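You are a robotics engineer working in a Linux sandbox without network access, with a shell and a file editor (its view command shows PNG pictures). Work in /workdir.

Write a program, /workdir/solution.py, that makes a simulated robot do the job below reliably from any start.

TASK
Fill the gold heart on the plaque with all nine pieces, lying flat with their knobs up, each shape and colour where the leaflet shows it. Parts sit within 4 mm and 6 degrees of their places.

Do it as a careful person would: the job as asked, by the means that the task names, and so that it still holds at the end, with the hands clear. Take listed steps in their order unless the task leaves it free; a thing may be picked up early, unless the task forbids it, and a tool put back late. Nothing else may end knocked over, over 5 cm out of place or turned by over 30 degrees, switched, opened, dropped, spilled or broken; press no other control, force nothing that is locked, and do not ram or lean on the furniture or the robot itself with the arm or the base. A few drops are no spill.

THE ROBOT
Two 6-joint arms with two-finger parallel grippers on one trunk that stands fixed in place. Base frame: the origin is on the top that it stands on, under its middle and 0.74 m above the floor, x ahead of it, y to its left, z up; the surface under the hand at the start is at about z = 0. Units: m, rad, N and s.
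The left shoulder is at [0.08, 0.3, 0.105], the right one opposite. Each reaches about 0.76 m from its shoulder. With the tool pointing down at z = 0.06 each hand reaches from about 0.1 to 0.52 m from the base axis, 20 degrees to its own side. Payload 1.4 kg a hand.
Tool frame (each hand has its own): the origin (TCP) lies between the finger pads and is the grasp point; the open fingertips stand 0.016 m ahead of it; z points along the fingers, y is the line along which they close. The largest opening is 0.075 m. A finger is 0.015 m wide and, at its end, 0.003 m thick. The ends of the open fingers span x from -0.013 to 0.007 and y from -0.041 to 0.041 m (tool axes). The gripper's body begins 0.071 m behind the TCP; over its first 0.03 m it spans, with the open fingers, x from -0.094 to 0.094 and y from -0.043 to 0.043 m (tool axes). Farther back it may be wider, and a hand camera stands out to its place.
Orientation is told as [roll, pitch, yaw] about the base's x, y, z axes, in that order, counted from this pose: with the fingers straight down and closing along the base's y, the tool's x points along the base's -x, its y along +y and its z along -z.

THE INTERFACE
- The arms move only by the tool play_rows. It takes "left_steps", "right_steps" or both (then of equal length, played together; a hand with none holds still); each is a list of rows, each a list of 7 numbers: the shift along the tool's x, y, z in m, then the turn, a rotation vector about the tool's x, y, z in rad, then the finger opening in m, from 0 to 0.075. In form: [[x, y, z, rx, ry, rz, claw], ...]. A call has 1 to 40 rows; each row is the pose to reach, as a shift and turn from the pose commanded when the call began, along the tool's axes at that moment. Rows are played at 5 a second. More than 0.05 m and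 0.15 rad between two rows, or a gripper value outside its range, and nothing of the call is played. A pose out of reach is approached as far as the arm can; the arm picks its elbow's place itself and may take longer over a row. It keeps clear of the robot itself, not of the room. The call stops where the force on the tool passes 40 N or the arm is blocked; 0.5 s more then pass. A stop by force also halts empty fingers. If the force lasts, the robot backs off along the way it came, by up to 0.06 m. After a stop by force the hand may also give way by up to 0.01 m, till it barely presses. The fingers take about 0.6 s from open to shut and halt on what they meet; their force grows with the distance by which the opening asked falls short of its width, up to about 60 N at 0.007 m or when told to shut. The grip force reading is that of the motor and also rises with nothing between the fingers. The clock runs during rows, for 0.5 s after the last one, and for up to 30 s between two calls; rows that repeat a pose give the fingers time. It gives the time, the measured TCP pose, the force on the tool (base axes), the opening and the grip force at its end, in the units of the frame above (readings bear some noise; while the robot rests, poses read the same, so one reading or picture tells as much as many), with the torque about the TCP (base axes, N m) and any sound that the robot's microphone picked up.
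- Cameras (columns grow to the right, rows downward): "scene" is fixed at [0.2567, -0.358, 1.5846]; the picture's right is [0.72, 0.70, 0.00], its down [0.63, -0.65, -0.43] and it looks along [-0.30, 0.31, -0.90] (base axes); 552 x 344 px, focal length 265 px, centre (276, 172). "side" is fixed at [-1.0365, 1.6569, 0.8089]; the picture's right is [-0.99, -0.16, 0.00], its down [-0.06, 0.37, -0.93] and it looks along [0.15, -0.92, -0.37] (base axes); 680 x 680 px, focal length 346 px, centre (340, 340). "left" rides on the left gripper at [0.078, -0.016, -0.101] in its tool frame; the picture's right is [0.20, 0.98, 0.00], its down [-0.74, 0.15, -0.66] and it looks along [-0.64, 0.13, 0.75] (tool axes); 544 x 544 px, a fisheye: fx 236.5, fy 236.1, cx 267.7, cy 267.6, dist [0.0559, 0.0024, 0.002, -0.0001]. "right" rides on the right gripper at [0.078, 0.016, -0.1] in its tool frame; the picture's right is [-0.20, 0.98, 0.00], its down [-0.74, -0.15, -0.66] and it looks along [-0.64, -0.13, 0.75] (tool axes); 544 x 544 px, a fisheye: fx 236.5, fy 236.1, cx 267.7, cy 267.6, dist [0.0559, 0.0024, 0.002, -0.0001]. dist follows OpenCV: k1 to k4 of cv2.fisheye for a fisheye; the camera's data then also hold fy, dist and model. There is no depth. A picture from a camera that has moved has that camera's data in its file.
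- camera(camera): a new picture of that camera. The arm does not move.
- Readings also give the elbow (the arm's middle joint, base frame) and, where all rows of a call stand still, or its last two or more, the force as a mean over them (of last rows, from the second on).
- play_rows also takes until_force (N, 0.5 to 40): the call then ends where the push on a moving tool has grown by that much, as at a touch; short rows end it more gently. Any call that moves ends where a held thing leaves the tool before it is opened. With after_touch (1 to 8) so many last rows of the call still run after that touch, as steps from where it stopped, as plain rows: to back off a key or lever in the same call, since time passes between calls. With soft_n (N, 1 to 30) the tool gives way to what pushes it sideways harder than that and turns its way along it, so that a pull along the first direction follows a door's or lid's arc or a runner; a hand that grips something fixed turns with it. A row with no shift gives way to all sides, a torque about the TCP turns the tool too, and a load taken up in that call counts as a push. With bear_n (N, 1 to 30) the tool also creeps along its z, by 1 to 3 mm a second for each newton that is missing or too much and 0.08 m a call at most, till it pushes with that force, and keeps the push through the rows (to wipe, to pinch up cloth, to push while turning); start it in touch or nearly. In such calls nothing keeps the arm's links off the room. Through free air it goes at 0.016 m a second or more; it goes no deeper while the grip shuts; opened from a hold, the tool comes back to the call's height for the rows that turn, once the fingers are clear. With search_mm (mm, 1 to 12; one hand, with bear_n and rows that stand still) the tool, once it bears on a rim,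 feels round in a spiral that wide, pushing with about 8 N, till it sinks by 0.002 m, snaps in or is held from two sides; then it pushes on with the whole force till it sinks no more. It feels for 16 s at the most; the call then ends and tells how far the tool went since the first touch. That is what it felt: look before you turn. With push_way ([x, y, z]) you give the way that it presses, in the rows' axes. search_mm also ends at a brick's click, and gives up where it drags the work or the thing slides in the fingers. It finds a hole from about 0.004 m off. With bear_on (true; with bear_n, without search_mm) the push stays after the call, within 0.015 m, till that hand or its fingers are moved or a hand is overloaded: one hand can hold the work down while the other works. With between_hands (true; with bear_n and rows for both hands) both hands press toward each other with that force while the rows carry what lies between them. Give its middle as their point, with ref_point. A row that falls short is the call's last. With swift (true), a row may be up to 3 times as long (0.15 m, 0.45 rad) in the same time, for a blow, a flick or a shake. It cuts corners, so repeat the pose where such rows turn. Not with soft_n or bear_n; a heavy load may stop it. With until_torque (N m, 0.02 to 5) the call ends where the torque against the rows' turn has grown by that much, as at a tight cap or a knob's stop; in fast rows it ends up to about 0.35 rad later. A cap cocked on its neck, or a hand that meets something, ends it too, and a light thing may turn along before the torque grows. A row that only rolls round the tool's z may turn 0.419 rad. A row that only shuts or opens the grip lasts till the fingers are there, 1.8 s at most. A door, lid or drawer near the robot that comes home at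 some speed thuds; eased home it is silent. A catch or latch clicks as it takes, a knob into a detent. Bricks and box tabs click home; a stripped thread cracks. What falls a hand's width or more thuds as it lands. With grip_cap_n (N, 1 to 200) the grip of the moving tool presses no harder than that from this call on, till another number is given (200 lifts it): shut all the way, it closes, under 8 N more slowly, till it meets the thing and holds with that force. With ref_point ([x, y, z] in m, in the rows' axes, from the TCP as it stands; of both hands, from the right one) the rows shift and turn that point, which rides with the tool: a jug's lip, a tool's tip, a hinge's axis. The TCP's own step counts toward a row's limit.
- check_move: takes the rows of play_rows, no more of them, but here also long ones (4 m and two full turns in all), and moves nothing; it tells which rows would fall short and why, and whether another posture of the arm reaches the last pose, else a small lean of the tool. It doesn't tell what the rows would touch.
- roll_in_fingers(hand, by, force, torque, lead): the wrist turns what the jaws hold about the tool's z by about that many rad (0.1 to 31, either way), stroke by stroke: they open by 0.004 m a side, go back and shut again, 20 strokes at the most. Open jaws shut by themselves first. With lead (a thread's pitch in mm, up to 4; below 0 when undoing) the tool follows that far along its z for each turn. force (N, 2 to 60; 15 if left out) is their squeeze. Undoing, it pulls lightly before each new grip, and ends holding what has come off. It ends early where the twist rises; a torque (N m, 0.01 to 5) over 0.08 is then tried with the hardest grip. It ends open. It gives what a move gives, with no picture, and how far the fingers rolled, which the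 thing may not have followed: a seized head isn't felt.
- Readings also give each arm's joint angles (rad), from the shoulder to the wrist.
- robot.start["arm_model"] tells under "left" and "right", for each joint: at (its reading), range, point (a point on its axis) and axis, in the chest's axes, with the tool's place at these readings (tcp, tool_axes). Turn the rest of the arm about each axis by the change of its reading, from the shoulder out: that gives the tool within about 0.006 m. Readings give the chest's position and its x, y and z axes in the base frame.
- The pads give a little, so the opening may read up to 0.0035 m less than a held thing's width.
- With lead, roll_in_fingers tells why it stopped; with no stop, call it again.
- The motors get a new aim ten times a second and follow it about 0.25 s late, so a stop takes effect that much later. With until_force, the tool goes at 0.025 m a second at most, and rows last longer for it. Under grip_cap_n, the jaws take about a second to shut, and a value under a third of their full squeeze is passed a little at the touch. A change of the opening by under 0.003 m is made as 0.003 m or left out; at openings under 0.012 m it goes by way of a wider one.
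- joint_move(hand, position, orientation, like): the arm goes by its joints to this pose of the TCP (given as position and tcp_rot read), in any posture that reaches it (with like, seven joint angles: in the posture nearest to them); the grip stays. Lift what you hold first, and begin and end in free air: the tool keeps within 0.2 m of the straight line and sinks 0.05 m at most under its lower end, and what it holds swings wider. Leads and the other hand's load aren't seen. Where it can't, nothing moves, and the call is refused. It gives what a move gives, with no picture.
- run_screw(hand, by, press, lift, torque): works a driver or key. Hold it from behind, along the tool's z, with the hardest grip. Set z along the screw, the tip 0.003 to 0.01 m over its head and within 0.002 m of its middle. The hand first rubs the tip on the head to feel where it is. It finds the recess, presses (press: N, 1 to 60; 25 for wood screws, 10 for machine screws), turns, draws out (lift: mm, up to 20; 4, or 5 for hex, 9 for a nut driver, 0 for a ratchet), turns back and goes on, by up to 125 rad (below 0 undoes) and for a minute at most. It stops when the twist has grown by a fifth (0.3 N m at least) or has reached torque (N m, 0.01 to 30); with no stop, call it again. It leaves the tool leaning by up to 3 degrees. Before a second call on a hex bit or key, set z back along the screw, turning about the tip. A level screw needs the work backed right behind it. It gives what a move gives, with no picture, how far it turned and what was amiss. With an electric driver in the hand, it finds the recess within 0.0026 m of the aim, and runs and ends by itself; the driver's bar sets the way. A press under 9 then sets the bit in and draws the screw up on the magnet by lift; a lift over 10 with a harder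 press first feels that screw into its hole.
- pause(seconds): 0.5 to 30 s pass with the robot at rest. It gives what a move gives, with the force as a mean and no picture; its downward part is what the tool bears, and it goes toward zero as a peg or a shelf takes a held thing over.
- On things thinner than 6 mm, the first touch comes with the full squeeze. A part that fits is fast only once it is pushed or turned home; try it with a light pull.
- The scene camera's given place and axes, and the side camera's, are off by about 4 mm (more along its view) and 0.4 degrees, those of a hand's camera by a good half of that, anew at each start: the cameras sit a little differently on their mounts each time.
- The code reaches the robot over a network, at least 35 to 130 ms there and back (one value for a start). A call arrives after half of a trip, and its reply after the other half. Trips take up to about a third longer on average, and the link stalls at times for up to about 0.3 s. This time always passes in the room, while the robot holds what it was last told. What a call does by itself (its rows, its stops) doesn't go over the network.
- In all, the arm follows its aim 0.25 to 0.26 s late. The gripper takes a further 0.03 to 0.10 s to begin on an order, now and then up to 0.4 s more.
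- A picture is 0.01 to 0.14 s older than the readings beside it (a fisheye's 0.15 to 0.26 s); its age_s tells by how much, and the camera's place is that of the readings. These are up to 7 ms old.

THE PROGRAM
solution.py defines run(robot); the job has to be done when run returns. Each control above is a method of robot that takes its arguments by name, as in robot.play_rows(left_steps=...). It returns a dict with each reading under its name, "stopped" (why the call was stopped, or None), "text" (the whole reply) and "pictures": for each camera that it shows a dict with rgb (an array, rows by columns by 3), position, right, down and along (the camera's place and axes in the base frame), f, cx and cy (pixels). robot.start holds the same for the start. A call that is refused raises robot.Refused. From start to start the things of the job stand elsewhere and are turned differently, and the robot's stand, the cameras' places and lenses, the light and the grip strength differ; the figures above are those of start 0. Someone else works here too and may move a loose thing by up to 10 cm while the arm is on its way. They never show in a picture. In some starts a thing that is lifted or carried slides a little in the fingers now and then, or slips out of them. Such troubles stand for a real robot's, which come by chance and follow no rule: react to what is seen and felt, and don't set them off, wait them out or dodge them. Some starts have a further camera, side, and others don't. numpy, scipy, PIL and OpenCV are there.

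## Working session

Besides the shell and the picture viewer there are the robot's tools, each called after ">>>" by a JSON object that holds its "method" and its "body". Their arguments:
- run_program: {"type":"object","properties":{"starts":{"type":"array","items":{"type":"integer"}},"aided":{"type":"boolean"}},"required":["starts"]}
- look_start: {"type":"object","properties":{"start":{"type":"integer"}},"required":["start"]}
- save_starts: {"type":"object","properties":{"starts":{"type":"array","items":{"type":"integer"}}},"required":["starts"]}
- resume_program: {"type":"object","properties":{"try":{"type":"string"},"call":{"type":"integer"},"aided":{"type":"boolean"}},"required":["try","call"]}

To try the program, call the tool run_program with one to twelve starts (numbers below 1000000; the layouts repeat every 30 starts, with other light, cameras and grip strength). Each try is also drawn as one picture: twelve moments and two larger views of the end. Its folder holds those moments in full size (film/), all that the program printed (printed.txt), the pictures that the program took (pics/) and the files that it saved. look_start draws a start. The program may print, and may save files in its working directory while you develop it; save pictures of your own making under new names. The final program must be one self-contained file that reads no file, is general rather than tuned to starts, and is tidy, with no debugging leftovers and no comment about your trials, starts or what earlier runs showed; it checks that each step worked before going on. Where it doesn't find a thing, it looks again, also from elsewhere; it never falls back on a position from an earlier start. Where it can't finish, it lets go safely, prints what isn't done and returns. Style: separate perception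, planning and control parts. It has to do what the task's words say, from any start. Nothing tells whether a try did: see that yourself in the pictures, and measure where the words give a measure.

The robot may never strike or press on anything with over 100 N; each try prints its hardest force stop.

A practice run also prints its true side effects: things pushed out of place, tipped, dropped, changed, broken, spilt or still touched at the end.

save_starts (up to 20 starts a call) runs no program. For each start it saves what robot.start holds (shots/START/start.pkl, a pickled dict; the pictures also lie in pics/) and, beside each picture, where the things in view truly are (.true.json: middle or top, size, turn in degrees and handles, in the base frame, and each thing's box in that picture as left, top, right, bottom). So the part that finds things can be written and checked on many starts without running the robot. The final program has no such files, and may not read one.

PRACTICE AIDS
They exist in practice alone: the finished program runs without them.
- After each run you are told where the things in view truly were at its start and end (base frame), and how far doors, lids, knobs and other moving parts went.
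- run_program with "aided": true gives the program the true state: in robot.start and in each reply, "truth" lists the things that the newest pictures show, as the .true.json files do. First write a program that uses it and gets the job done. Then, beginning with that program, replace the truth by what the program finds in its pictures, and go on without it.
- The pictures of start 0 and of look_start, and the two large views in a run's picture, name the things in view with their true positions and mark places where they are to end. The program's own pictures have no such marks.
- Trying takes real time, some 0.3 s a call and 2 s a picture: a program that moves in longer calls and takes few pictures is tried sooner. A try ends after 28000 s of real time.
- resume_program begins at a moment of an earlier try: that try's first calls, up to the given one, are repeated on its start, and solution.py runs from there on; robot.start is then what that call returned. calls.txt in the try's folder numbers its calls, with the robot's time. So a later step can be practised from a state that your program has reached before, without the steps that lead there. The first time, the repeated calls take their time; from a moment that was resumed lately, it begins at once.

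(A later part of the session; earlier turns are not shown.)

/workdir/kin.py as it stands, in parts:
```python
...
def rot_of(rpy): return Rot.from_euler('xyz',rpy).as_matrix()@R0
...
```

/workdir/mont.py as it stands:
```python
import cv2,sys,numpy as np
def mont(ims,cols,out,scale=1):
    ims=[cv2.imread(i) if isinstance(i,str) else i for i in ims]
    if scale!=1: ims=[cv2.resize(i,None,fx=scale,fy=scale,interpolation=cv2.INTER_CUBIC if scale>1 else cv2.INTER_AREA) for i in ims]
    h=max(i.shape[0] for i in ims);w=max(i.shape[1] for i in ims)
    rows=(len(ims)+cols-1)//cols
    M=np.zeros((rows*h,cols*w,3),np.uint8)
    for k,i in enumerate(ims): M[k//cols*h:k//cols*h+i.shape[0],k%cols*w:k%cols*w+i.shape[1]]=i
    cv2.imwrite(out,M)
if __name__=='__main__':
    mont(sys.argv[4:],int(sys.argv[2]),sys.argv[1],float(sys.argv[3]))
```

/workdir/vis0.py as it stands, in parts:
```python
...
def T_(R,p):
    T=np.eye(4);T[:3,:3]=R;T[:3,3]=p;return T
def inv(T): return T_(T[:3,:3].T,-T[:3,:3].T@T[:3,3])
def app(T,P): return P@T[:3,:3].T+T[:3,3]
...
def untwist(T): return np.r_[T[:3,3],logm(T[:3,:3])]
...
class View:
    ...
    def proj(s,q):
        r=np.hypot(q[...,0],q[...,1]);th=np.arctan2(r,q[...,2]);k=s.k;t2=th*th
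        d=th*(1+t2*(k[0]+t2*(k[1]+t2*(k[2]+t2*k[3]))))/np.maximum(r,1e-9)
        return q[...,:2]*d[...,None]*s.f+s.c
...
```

View /workdir/v/a.png

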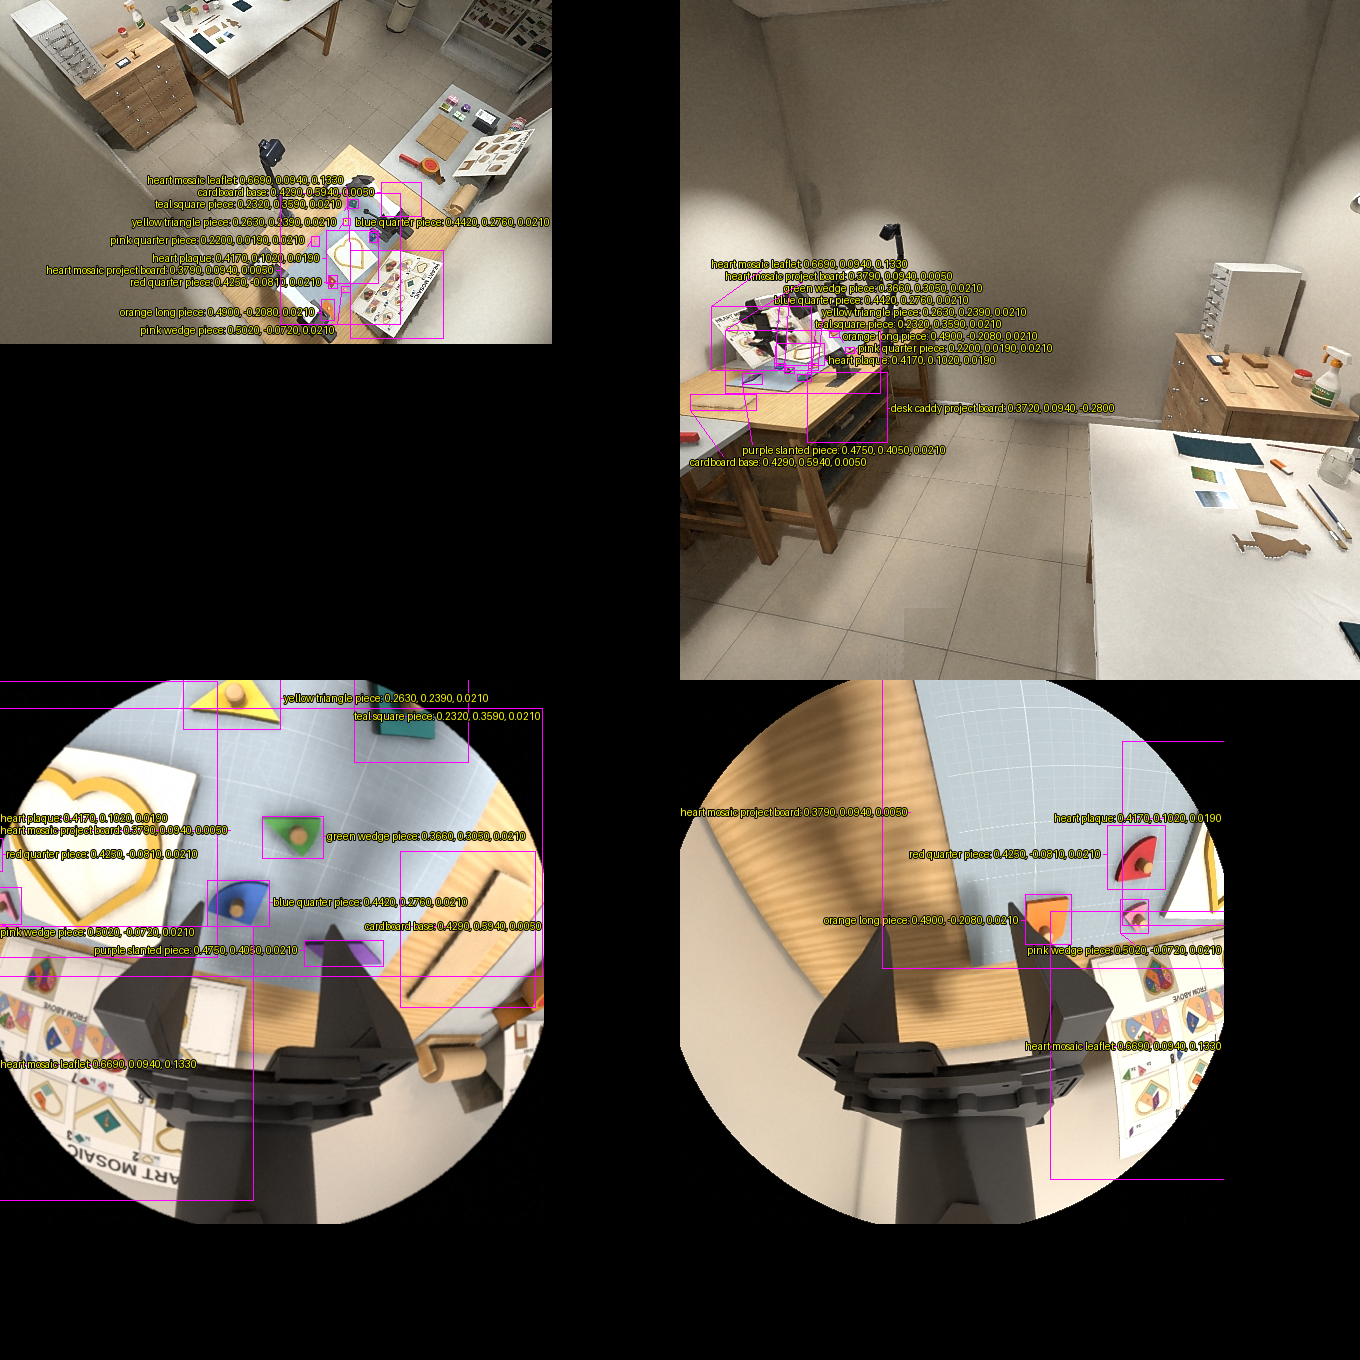

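View /workdir/v/b.png

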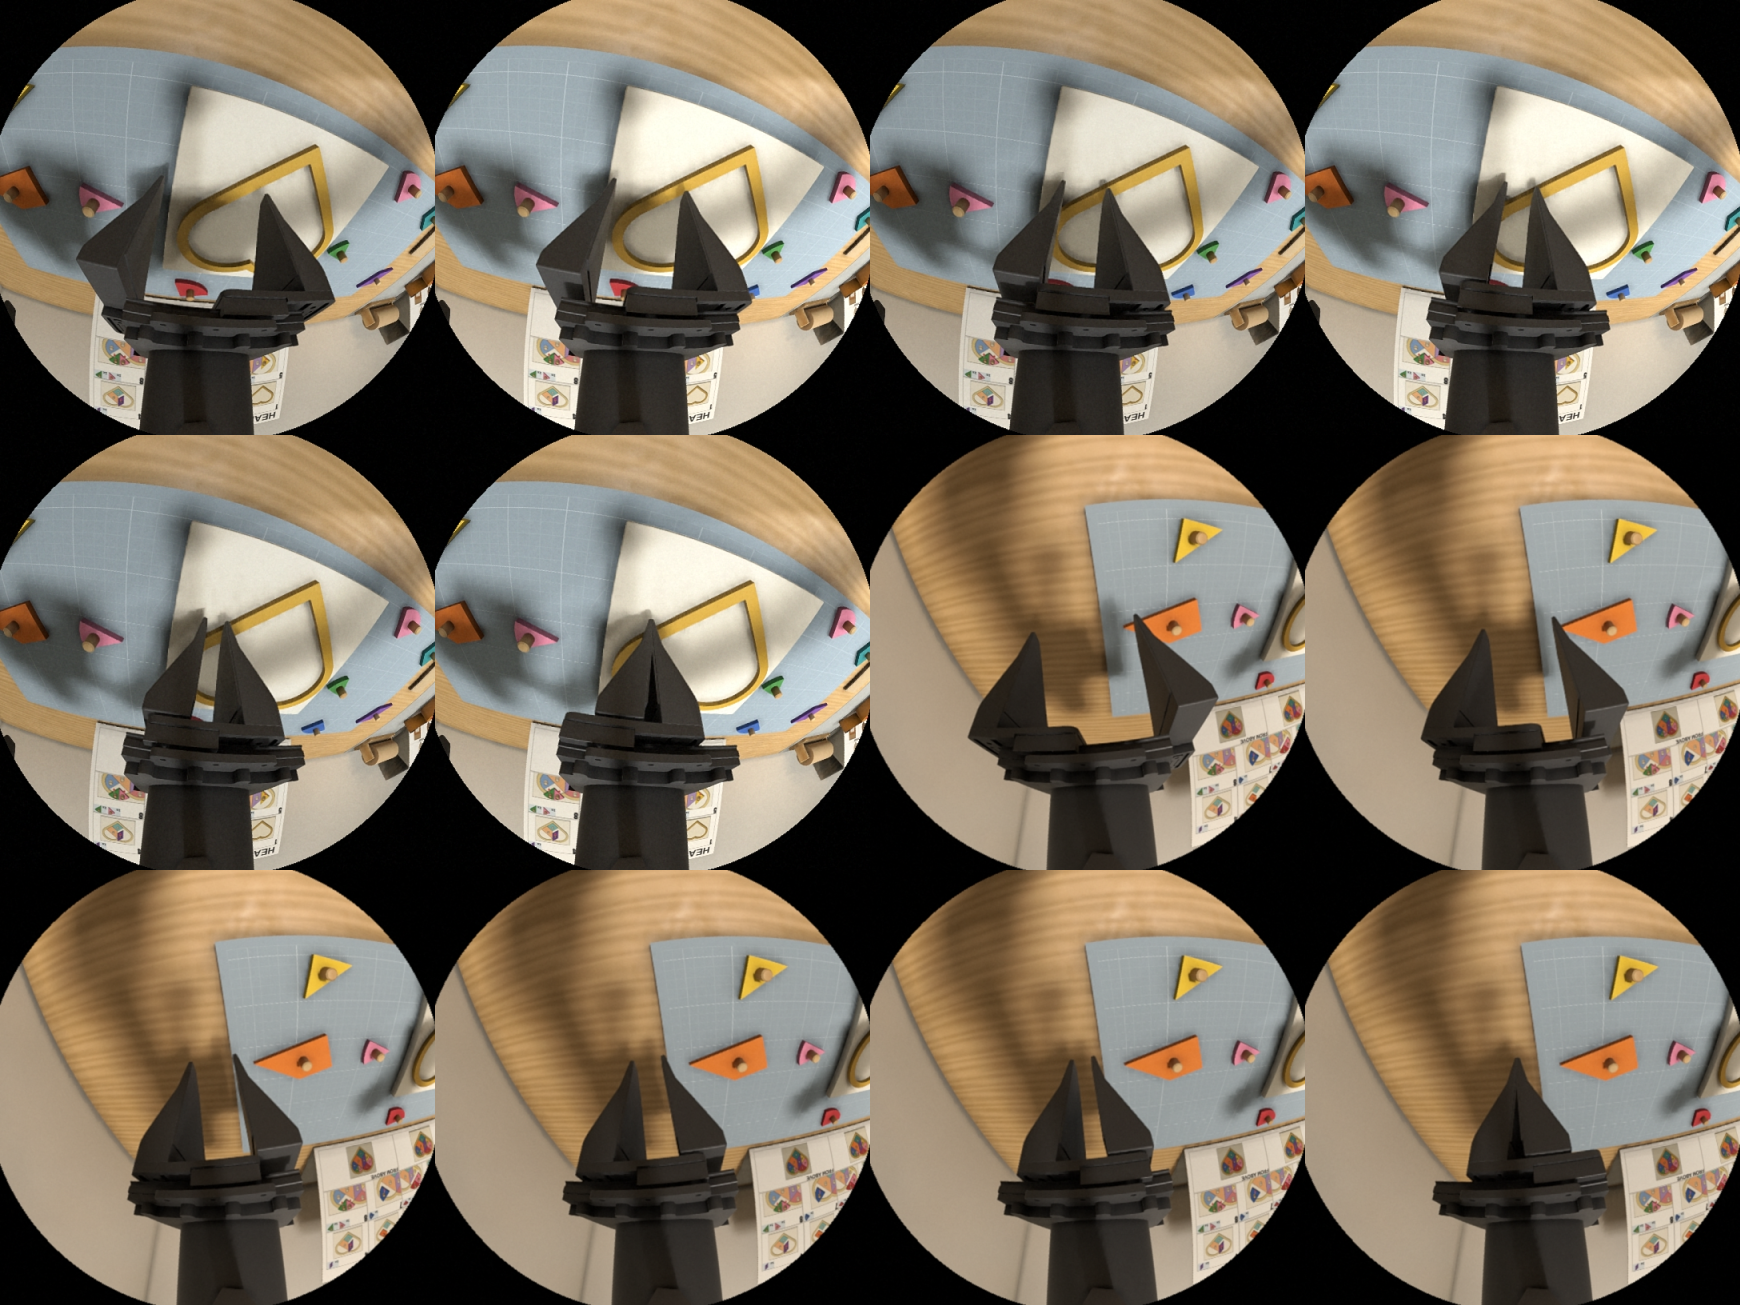

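```bash
cd /workdir && python3 - <<'E'
import pickle,numpy as np,cv2
out,log,st=pickle.load(open('runs/010_start24/out.pkl','rb'))
from mont import mont
def g(im): return (255*(im/255.)**0.55).astype(np.uint8)
ims=[g(out[i]['pic']['rgb'][200:400,85:435,::-1]) for i in (7,11,13,17)]
mont(ims,2,'v/a.png',2.6)
ims=[g(out[i]['pic']['rgb'][40:400,90:450,::-1]) for i in (0,1,2,3,4,5)]
mont(ims,3,'v/b.png',1.7)
E
```

```text
(no output)
```

View /workdir/v/a.png

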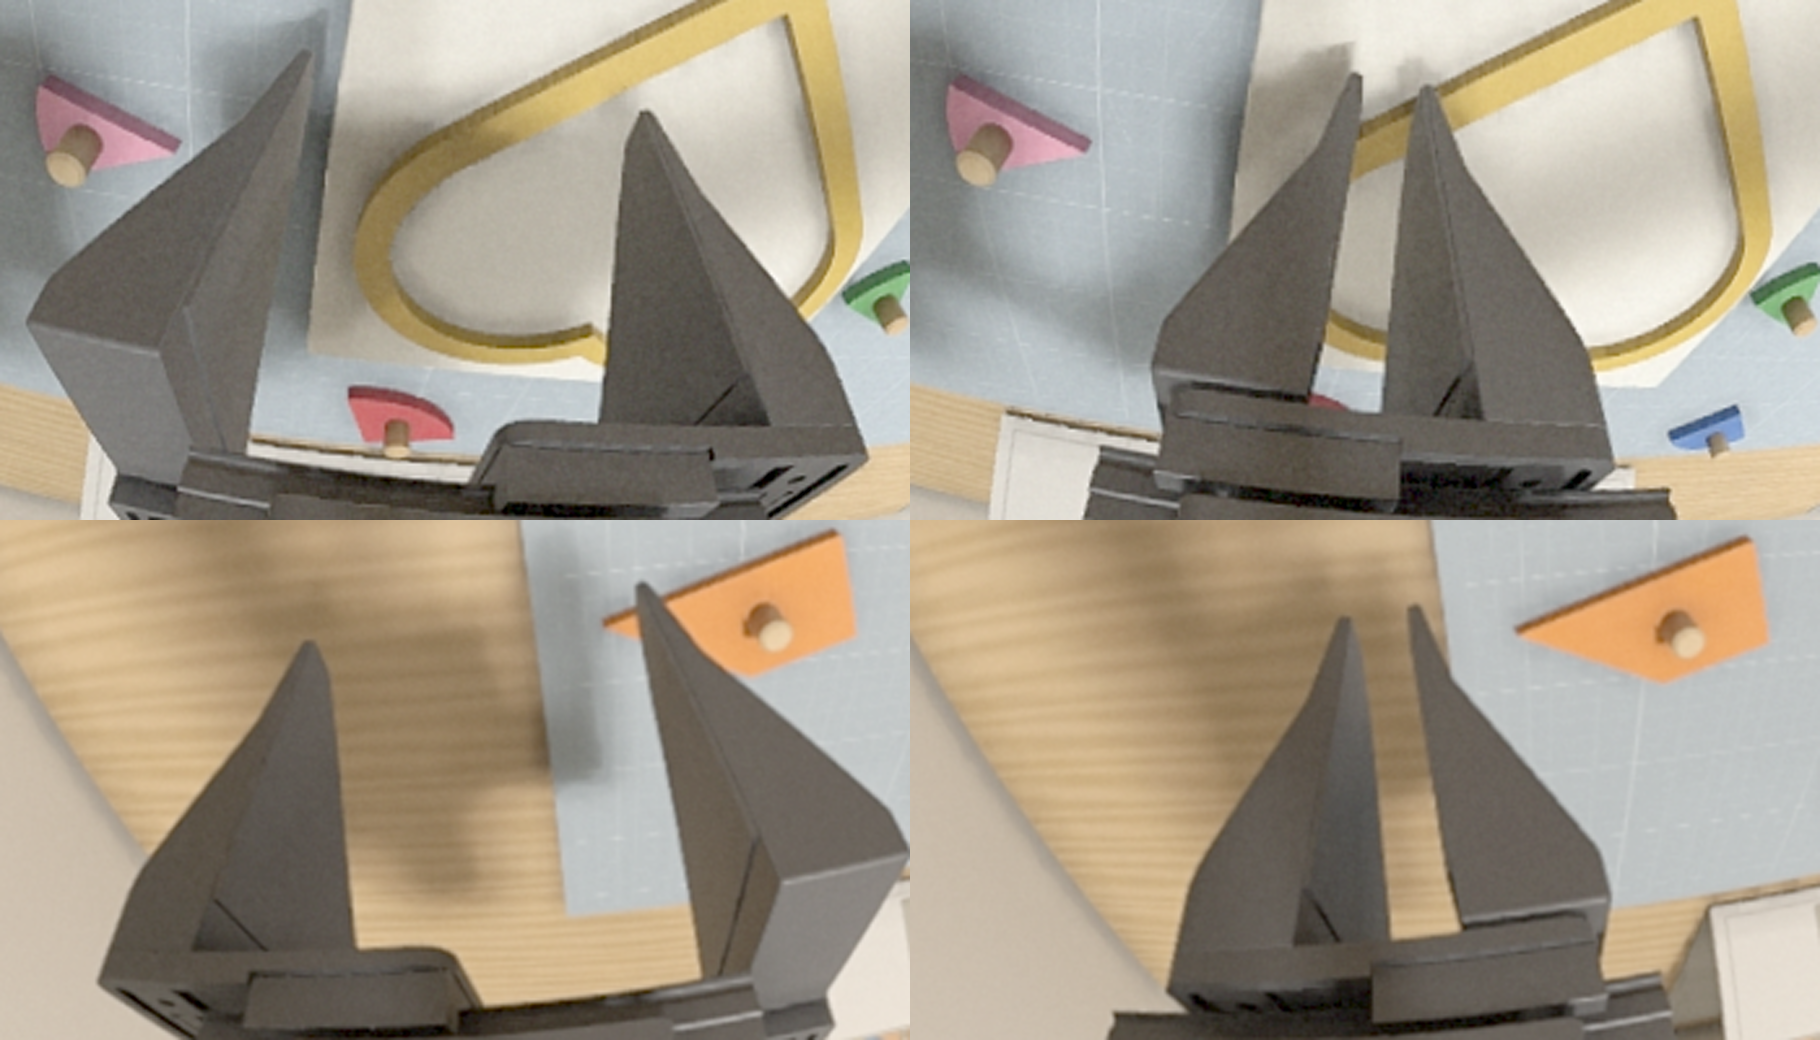

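View /workdir/v/b.png

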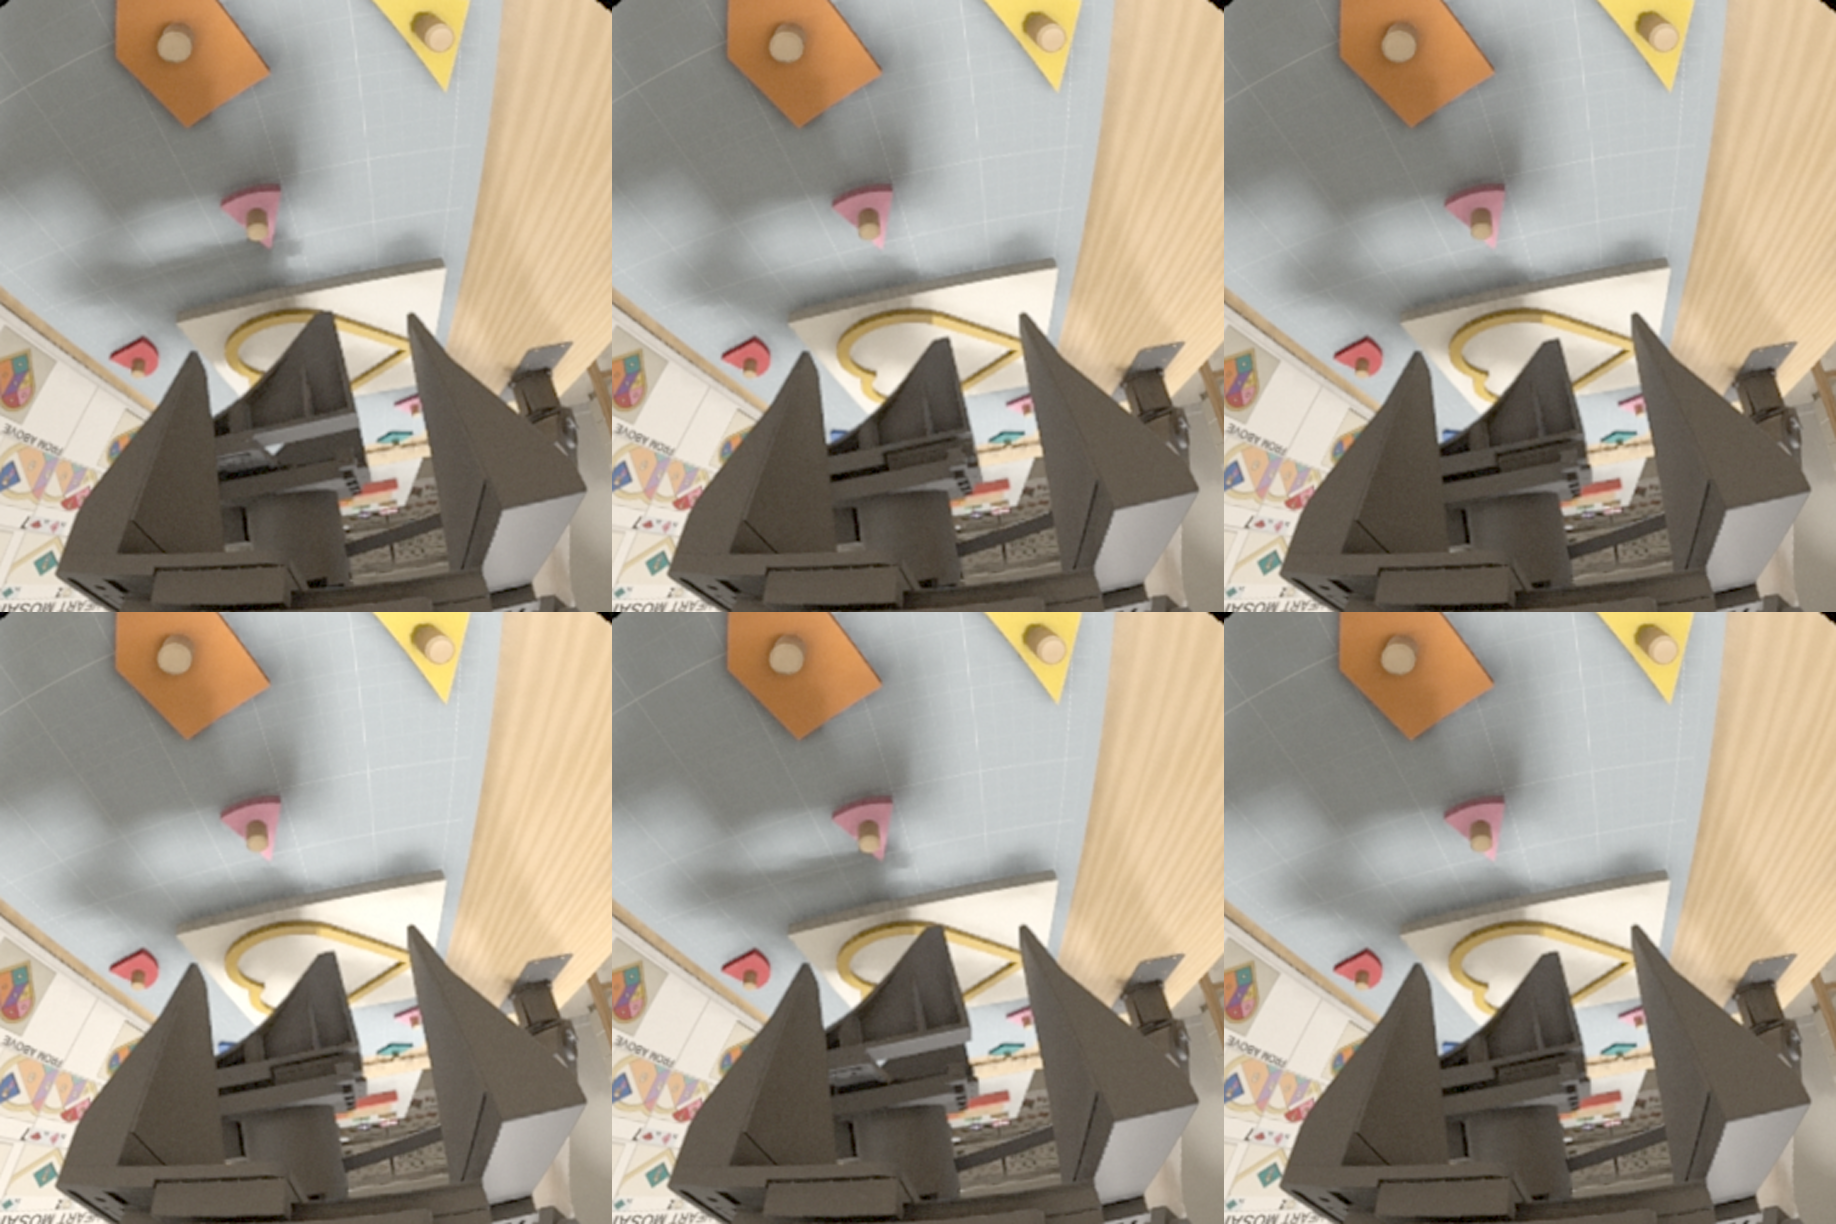

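```bash
cd /workdir && cat > fing.py <<'E'
import pickle,numpy as np,cv2
from vis0 import *
from mont import mont
from scipy.optimize import least_squares
np.set_printoptions(precision=2,suppress=True,linewidth=200)
out,log,st=pickle.load(open('runs/010_start24/out.pkl','rb'))
def mount(st,side):
    v=View(st['pictures'][side],np.ones(3)*200)
    return inv(T_(rot_of(st[side+'_tcp_rot']),st[side+'_position']))@v.T
items=[]
for o in out[7:]:
    items.append((View(o['pic'],np.ones(3)*200),o['side'],o['r'][o['side']+'_gripper_width'],mount(st,o['side']),o['side']+'x'))
for k in range(30):
    s=pickle.load(open(f'shots/{k}/start.pkl','rb'))
    for side in('left','right'): items.append((View(s['pictures'][side],np.ones(3)*200),side,s[side+'_gripper_width'],mount(s,side),side+str(k)))
print([round(i[2]*1e3,1) for i in items[:14]])
for side in('left','right'):
    U=np.array([untwist(i[3]) for i in items[12:] if i[1]==side]);print(U.mean(0)*1e3,U.std(0)*1e3)
# hand-picked points
def tri(side,obs):
    v=items[0][0] if side=='left' else items[6][0];M=mount(st,side)
    f=lambda x:np.concatenate([v.proj(app(inv(M),np.array([x[0],sg*(w/2+x[1]),x[2]])))-np.array(uv) for sg,w,uv in obs])
    r=least_squares(f,[0,0,0],x_scale=0.01);print(r.x*1e3,r.fun)
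z=lambda x,y:((x%910+0.5)/2.6-0.5+85,(y%520+0.5)/2.6-0.5+200)
for nm,a,b,c,d in[('tip',(303,50),(651,112),(1352,74),(1431,87)),('kink',(240,125),(703,203),(1320,152),(1465,167)),('knee',(55,272),(828,350),(1165,322),(1585,345))]:
    print(nm,end=' ');tri('left',[(-1,0.075,z(*a)),(1,0.075,z(*b)),(-1,0.0131,z(*c)),(1,0.0131,z(*d))])
for nm,a,b,c,d in[('tip',(645,583),(305,642),(1419,606),(1341,618)),('kink',(705,657),(256,728),(1452,680),(1310,698)),('knee',(890,810),(145,872),(1600,850),(1192,885))]:
    print(nm,end=' ');tri('right',[(1,0.075,z(*a)),(-1,0.075,z(*b)),(1,0.0131,z(*c)),(-1,0.0131,z(*d))])
pickle.dump([(i[0].raw,)+i[1:] for i in items],open('fing.pkl','wb'))
E
python3 fing.py
```

```text
[75.0, 49.9, 29.9, 20.0, 13.1, 0.0, 75.0, 49.9, 29.9, 20.0, 13.1, 0.0, 75.0, 75.0]
[  78.11  -16.24 -100.15 -599.43 -488.18 1303.67] [0.25 0.31 0.19 1.21 1.45 0.99]
[  78.15   16.2  -100.7  -514.59 -632.69 1689.83] [0.34 0.34 0.21 1.28 1.19 0.99]
tip [ 8.52  2.24 14.48] [-0.39  0.24 -0.3  -0.04  0.31 -0.29  0.17  0.06]
kink [  9.09   6.96 -14.34] [ 0.47 -0.27  0.1  -1.88  0.22 -0.47  0.34  2.7 ]
knee [  4.47  26.1  -48.91] [ 3.15 -1.11  0.17  5.11  0.73 -6.05  2.12  4.21]
tip [ 4.69  2.2  14.64] [ 0.54 -0.02  0.17  0.07 -0.22 -0.35  0.29  0.18]
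kink [  4.46   7.28 -12.55] [-0.37 -0.83  0.19 -1.01 -0.23  0.1  -0.51  1.84]
knee [ -2.28  27.37 -47.6 ] [-5.42 -2.22 -2.49  8.06  1.2  -4.11 -0.73  0.64]
```

```bash
cd /workdir && python3 - <<'E'
import pickle,numpy as np,json,glob
np.set_printoptions(precision=3,suppress=True,linewidth=200)
ALL={}
for k in range(30):
    s=pickle.load(open(f'shots/{k}/start.pkl','rb'))
    tr={x['name']:x for x in s['truth']}
    ALL[k]=tr
    m=tr['heart mosaic project board'];l=tr.get('heart mosaic leaflet');p=tr['heart plaque']
    P=np.array([x['centre'] for n,x in tr.items() if n.endswith('piece')])
    r=np.minimum(np.hypot(P[:,0]-0.06,P[:,1]-0.3),np.hypot(P[:,0]-0.06,P[:,1]+0.3))
    print(k,len(P),'mat',np.array(m['centre'][:2]),m['yaw'],'leaf',np.array(l['centre'][:2]),l['yaw'],np.array(l['size']),'plq',np.array(p['centre'][:2]),round(p['yaw']),'rmin %.3f rmax %.3f xmin %.3f'%(r.min(),r.max(),P[:,0].min()),[ (n.split()[0],x['tilt']) for n,x in tr.items() if n.endswith('piece') and x.get('tilt',0)>1])
print(set(n for t in ALL.values() for n in t))
print(ALL[24]['pink wedge piece'])
pickle.dump(ALL,open('layouts.pkl','wb'))
E
```

```text
Traceback (most recent call last):
  File "<stdin>", line 6, in <module>
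KeyError: 'truth'
```

```bash
cd /workdir && head -c 900 shots/24/pics/000_scene.true.json; python3 - <<'E'
import pickle,numpy as np,json,glob
np.set_printoptions(precision=3,suppress=True,linewidth=200)
ALL={}
for k in range(30):
    tr={}
    for f in glob.glob(f'shots/{k}/pics/*.true.json'):
        j=json.load(open(f))
        for x in (j if isinstance(j,list) else j['things']): tr[x['name']]=x
    ALL[k]=tr
    m=tr['heart mosaic project board'];l=tr.get('heart mosaic leaflet');p=tr['heart plaque']
    P=np.array([x['centre'] for n,x in tr.items() if n.endswith('piece')])
    r=np.minimum(np.hypot(P[:,0]-0.06,P[:,1]-0.3),np.hypot(P[:,0]-0.06,P[:,1]+0.3))
    print(k,len(P),'mat',np.array(m['centre'][:2]),m['yaw'],'leaf',np.array(l['centre'][:2]),l['yaw'],np.array(l['size']),'plq',np.array(p['centre'][:2]),round(p['yaw']),'rmin %.3f rmax %.3f xmin %.3f'%(r.min(),r.max(),P[:,0].min()),[ (n.split()[0],x['tilt']) for n,x in tr.items() if n.endswith('piece') and x.get('tilt',0)>1])
print(set(n for t in ALL.values() for n in t))
pickle.dump(ALL,open('layouts.pkl','wb'))
E
```

```text
{"time_s": 0.0, "things": [{"name": "heart plaque", "centre": [0.339, 0.094, 0.019], "size": [0.21, 0.21, 0.02], "yaw": -90.0, "tilt": 0, "foot_top_z": [0.009, 0.029], "box": [249, 231, 287, 271]}, {"name": "teal square piece", "centre": [0.267, 0.438, 0.021], "size": [0.067, 0.067, 0.024], "yaw": -80.0, "tilt": 0, "foot_top_z": [0.009, 0.033], "box": [316, 246, 326, 256]}, {"name": "orange long piece", "centre": [0.346, -0.201, 0.021], "size": [0.067, 0.101, 0.024], "yaw": 153.0, "tilt": 0, "foot_top_z": [0.009, 0.033], "box": [217, 239, 231, 247]}, {"name": "purple slanted piece", "centre": [0.46, 0.465, 0.021], "size": [0.033, 0.1, 0.024], "yaw": -117.0, "tilt": 0, "foot_top_z": [0.009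, 0.033], "box": [315, 279, 328, 289]}, {"name": "yellow triangle piece", "centre": [0.247, -0.182, 0.021], "size": [0.033, 0.066, 0.024], "yaw": 33.0, "tilt": 0, "foot_top_z": [0.009, 0.033]}, {"name": 0 9 mat [0.379 0.094] -91.0 leaf [0.669 0.094] -90.0 [0.42  0.193 0.265] plq [0.417 0.102] 81 rmin 0.182 rmax 0.497 xmin 0.220 []
1 9 mat [0.386 0.092] -90.0 leaf [0.671 0.116] -90.0 [0.42  0.193 0.265] plq [0.341 0.092] -90 rmin 0.159 rmax 0.535 xmin 0.218 []
2 9 mat [0.381 0.156] -89.0 leaf [0.669 0.144] -90.0 [0.42  0.193 0.265] plq [0.412 0.145] -90 rmin 0.177 rmax 0.545 xmin 0.203 [('teal', 18)]
3 9 mat [0.334 0.094] -90.0 leaf [0.619 0.094] -90.0 [0.42  0.193 0.265] plq [0.289 0.094] -90 rmin 0.153 rmax 0.475 xmin 0.175 []
4 9 mat [0.334 0.044] -90.0 leaf [0.623 0.105] -91.0 [0.42  0.193 0.265] plq [0.289 0.044] -90 rmin 0.125 rmax 0.490 xmin 0.162 [('pink', 27)]
5 9 mat [0.332 0.059] -89.0 leaf [0.628 0.04 ] -90.0 [0.42  0.193 0.265] plq [0.287 0.058] -89 rmin 0.181 rmax 0.474 xmin 0.227 []
6 9 mat [ 0.384 -0.006] -90.0 leaf [0.675 0.061] -90.0 [0.42  0.193 0.265] plq [ 0.339 -0.006] -90 rmin 0.170 rmax 0.550 xmin 0.222 []
7 9 mat [0.334 0.044] -90.0 leaf [0.619 0.044] -90.0 [0.42  0.193 0.265] plq [0.289 0.044] -90 rmin 0.141 rmax 0.489 xmin 0.160 [('pink', 15)]
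8 9 mat [0.384 0.094] -90.0 leaf [0.671 0.081] -90.0 [0.42  0.193 0.265] plq [0.339 0.094] -90 rmin 0.220 rmax 0.535 xmin 0.280 [('teal', 14)]
9 9 mat [ 0.384 -0.006] -90.0 leaf [ 0.673 -0.019] -91.0 [0.42  0.193 0.265] plq [ 0.339 -0.006] -90 rmin 0.190 rmax 0.510 xmin 0.219 [('teal', 14)]
10 9 mat [0.334 0.094] -90.0 leaf [0.624 0.094] -91.0 [0.42  0.193 0.265] plq [0.289 0.094] -90 rmin 0.177 rmax 0.476 xmin 0.157 [('teal', 20), ('yellow', 22)]
11 9 mat [0.334 0.044] -90.0 leaf [0.624 0.049] -92.0 [0.42  0.193 0.265] plq [0.289 0.044] -90 rmin 0.147 rmax 0.480 xmin 0.186 []
12 9 mat [0.384 0.044] -90.0 leaf [0.671 0.024] -90.0 [0.42  0.193 0.265] plq [0.339 0.044] -90 rmin 0.197 rmax 0.536 xmin 0.233 []
13 9 mat [ 0.384 -0.056] -90.0 leaf [ 0.676 -0.08 ] -90.0 [0.42  0.193 0.265] plq [ 0.339 -0.056] -90 rmin 0.175 rmax 0.510 xmin 0.210 [('teal', 16)]
14 9 mat [ 0.384 -0.006] -90.0 leaf [ 0.669 -0.006] -90.0 [0.42  0.193 0.265] plq [ 0.339 -0.006] -90 rmin 0.232 rmax 0.487 xmin 0.252 [('teal', 16)]
15 9 mat [0.382 0.086] -89.0 leaf [0.669 0.094] -90.0 [0.42  0.193 0.265] plq [0.337 0.085] -89 rmin 0.212 rmax 0.538 xmin 0.269 []
16 9 mat [0.332 0.035] -91.0 leaf [0.624 0.02 ] -89.0 [0.42  0.193 0.265] plq [0.287 0.036] -91 rmin 0.165 rmax 0.465 xmin 0.149 [('yellow', 24)]
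17 9 mat [ 0.375 -0.011] -89.0 leaf [ 0.669 -0.006] -90.0 [0.42  0.193 0.265] plq [ 0.435 -0.011] 178 rmin 0.143 rmax 0.462 xmin 0.202 []
18 9 mat [ 0.334 -0.006] -90.0 leaf [ 0.624 -0.012] -89.0 [0.42  0.193 0.265] plq [ 0.289 -0.006] -90 rmin 0.121 rmax 0.471 xmin 0.175 []
19 9 mat [0.384 0.044] -90.0 leaf [0.669 0.044] -90.0 [0.42  0.193 0.265] plq [0.339 0.044] -90 rmin 0.180 rmax 0.511 xmin 0.215 []
20 9 mat [0.384 0.094] -90.0 leaf [0.669 0.094] -90.0 [0.42  0.193 0.265] plq [0.339 0.094] -90 rmin 0.149 rmax 0.496 xmin 0.209 [('pink', 15)]
21 9 mat [0.384 0.044] -90.0 leaf [0.674 0.041] -89.0 [0.42  0.193 0.265] plq [0.339 0.044] -90 rmin 0.160 rmax 0.535 xmin 0.218 []
22 9 mat [ 0.334 -0.056] -90.0 leaf [ 0.619 -0.039] -90.0 [0.42  0.193 0.265] plq [ 0.289 -0.056] -90 rmin 0.169 rmax 0.462 xmin 0.180 []Traceback (most recent call last):
  File "<stdin>", line 13, in <module>
TypeError: 'NoneType' object is not subscriptable
```

```bash
cd /workdir && python3 - <<'E'
import pickle,numpy as np,json,glob
np.set_printoptions(precision=3,suppress=True,linewidth=200)
ALL={}
for k in range(30):
    tr={}
    for f in glob.glob(f'shots/{k}/pics/*.true.json'):
        j=json.load(open(f))
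        for x in (j if isinstance(j,list) else j['things']): tr[x['name']]=x
    ALL[k]=tr
    if k<23: continue
    m=tr['heart mosaic project board'];l=tr.get('heart mosaic leaflet',dict(centre=[0,0],yaw=0,size=0));p=tr['heart plaque']
    P=np.array([x['centre'] for n,x in tr.items() if n.endswith('piece')])
    r=np.minimum(np.hypot(P[:,0]-0.06,P[:,1]-0.3),np.hypot(P[:,0]-0.06,P[:,1]+0.3))
    print(k,len(P),'mat',np.array(m['centre'][:2]),m['yaw'],'leaf',np.array(l['centre'][:2]),l['yaw'],np.array(l['size']),'plq',np.array(p['centre'][:2]),round(p['yaw']),'rmin %.3f rmax %.3f xmin %.3f'%(r.min(),r.max(),P[:,0].min()),[ (n.split()[0],x['tilt']) for n,x in tr.items() if n.endswith('piece') and x.get('tilt',0)>1])
print(set(n for t in ALL.values() for n in t))
pickle.dump(ALL,open('layouts.pkl','wb'))
from mont import mont
mont([f'shots/{k}/pics/000_{c}.png' for k in (23,17,2,10) for c in('scene','left','right')],3,'v/a.png',0.85)
E
```

```text
23 9 mat [ 0.384 -0.006] -90.0 leaf [0 0] 0 0 plq [ 0.339 -0.006] -90 rmin 0.203 rmax 0.504 xmin 0.259 []
24 9 mat [0.384 0.094] -90.0 leaf [0.676 0.072] -91.0 [0.42  0.193 0.265] plq [0.339 0.094] -90 rmin 0.189 rmax 0.524 xmin 0.247 []
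25 8 mat [0.384 0.094] -90.0 leaf [0.673 0.106] -90.0 [0.42  0.193 0.265] plq [0.339 0.094] -90 rmin 0.206 rmax 0.502 xmin 0.266 []
26 9 mat [0.334 0.144] -90.0 leaf [0.618 0.122] -90.0 [0.42  0.193 0.265] plq [0.366 0.156] -6 rmin 0.137 rmax 0.458 xmin 0.182 [('purple', 10)]
27 9 mat [0.384 0.094] -90.0 leaf [0.672 0.162] -90.0 [0.42  0.193 0.265] plq [0.339 0.094] -90 rmin 0.204 rmax 0.528 xmin 0.264 [('orange', 11)]
28 9 mat [0.334 0.044] -90.0 leaf [0.619 0.044] -90.0 [0.42  0.193 0.265] plq [0.289 0.044] -90 rmin 0.178 rmax 0.483 xmin 0.171 []
29 8 mat [0.334 0.044] -90.0 leaf [0.619 0.044] -90.0 [0.42  0.193 0.265] plq [0.289 0.044] -90 rmin 0.224 rmax 0.478 xmin 0.243 [('teal', 20)]
{'green paper tube', 'orange long piece', 'purple slanted piece', 'caddy shell', 'green wedge piece', 'cardboard base', 'desk caddy project board', 'blue quarter piece', 'heart mosaic project board', 'heart plaque', 'yellow triangle piece', 'keepsake album project board', 'pink wedge piece', 'teal square piece', 'pink quarter piece', 'purple paper tube', 'red quarter piece', 'heart mosaic leaflet', 'short divider'}
```

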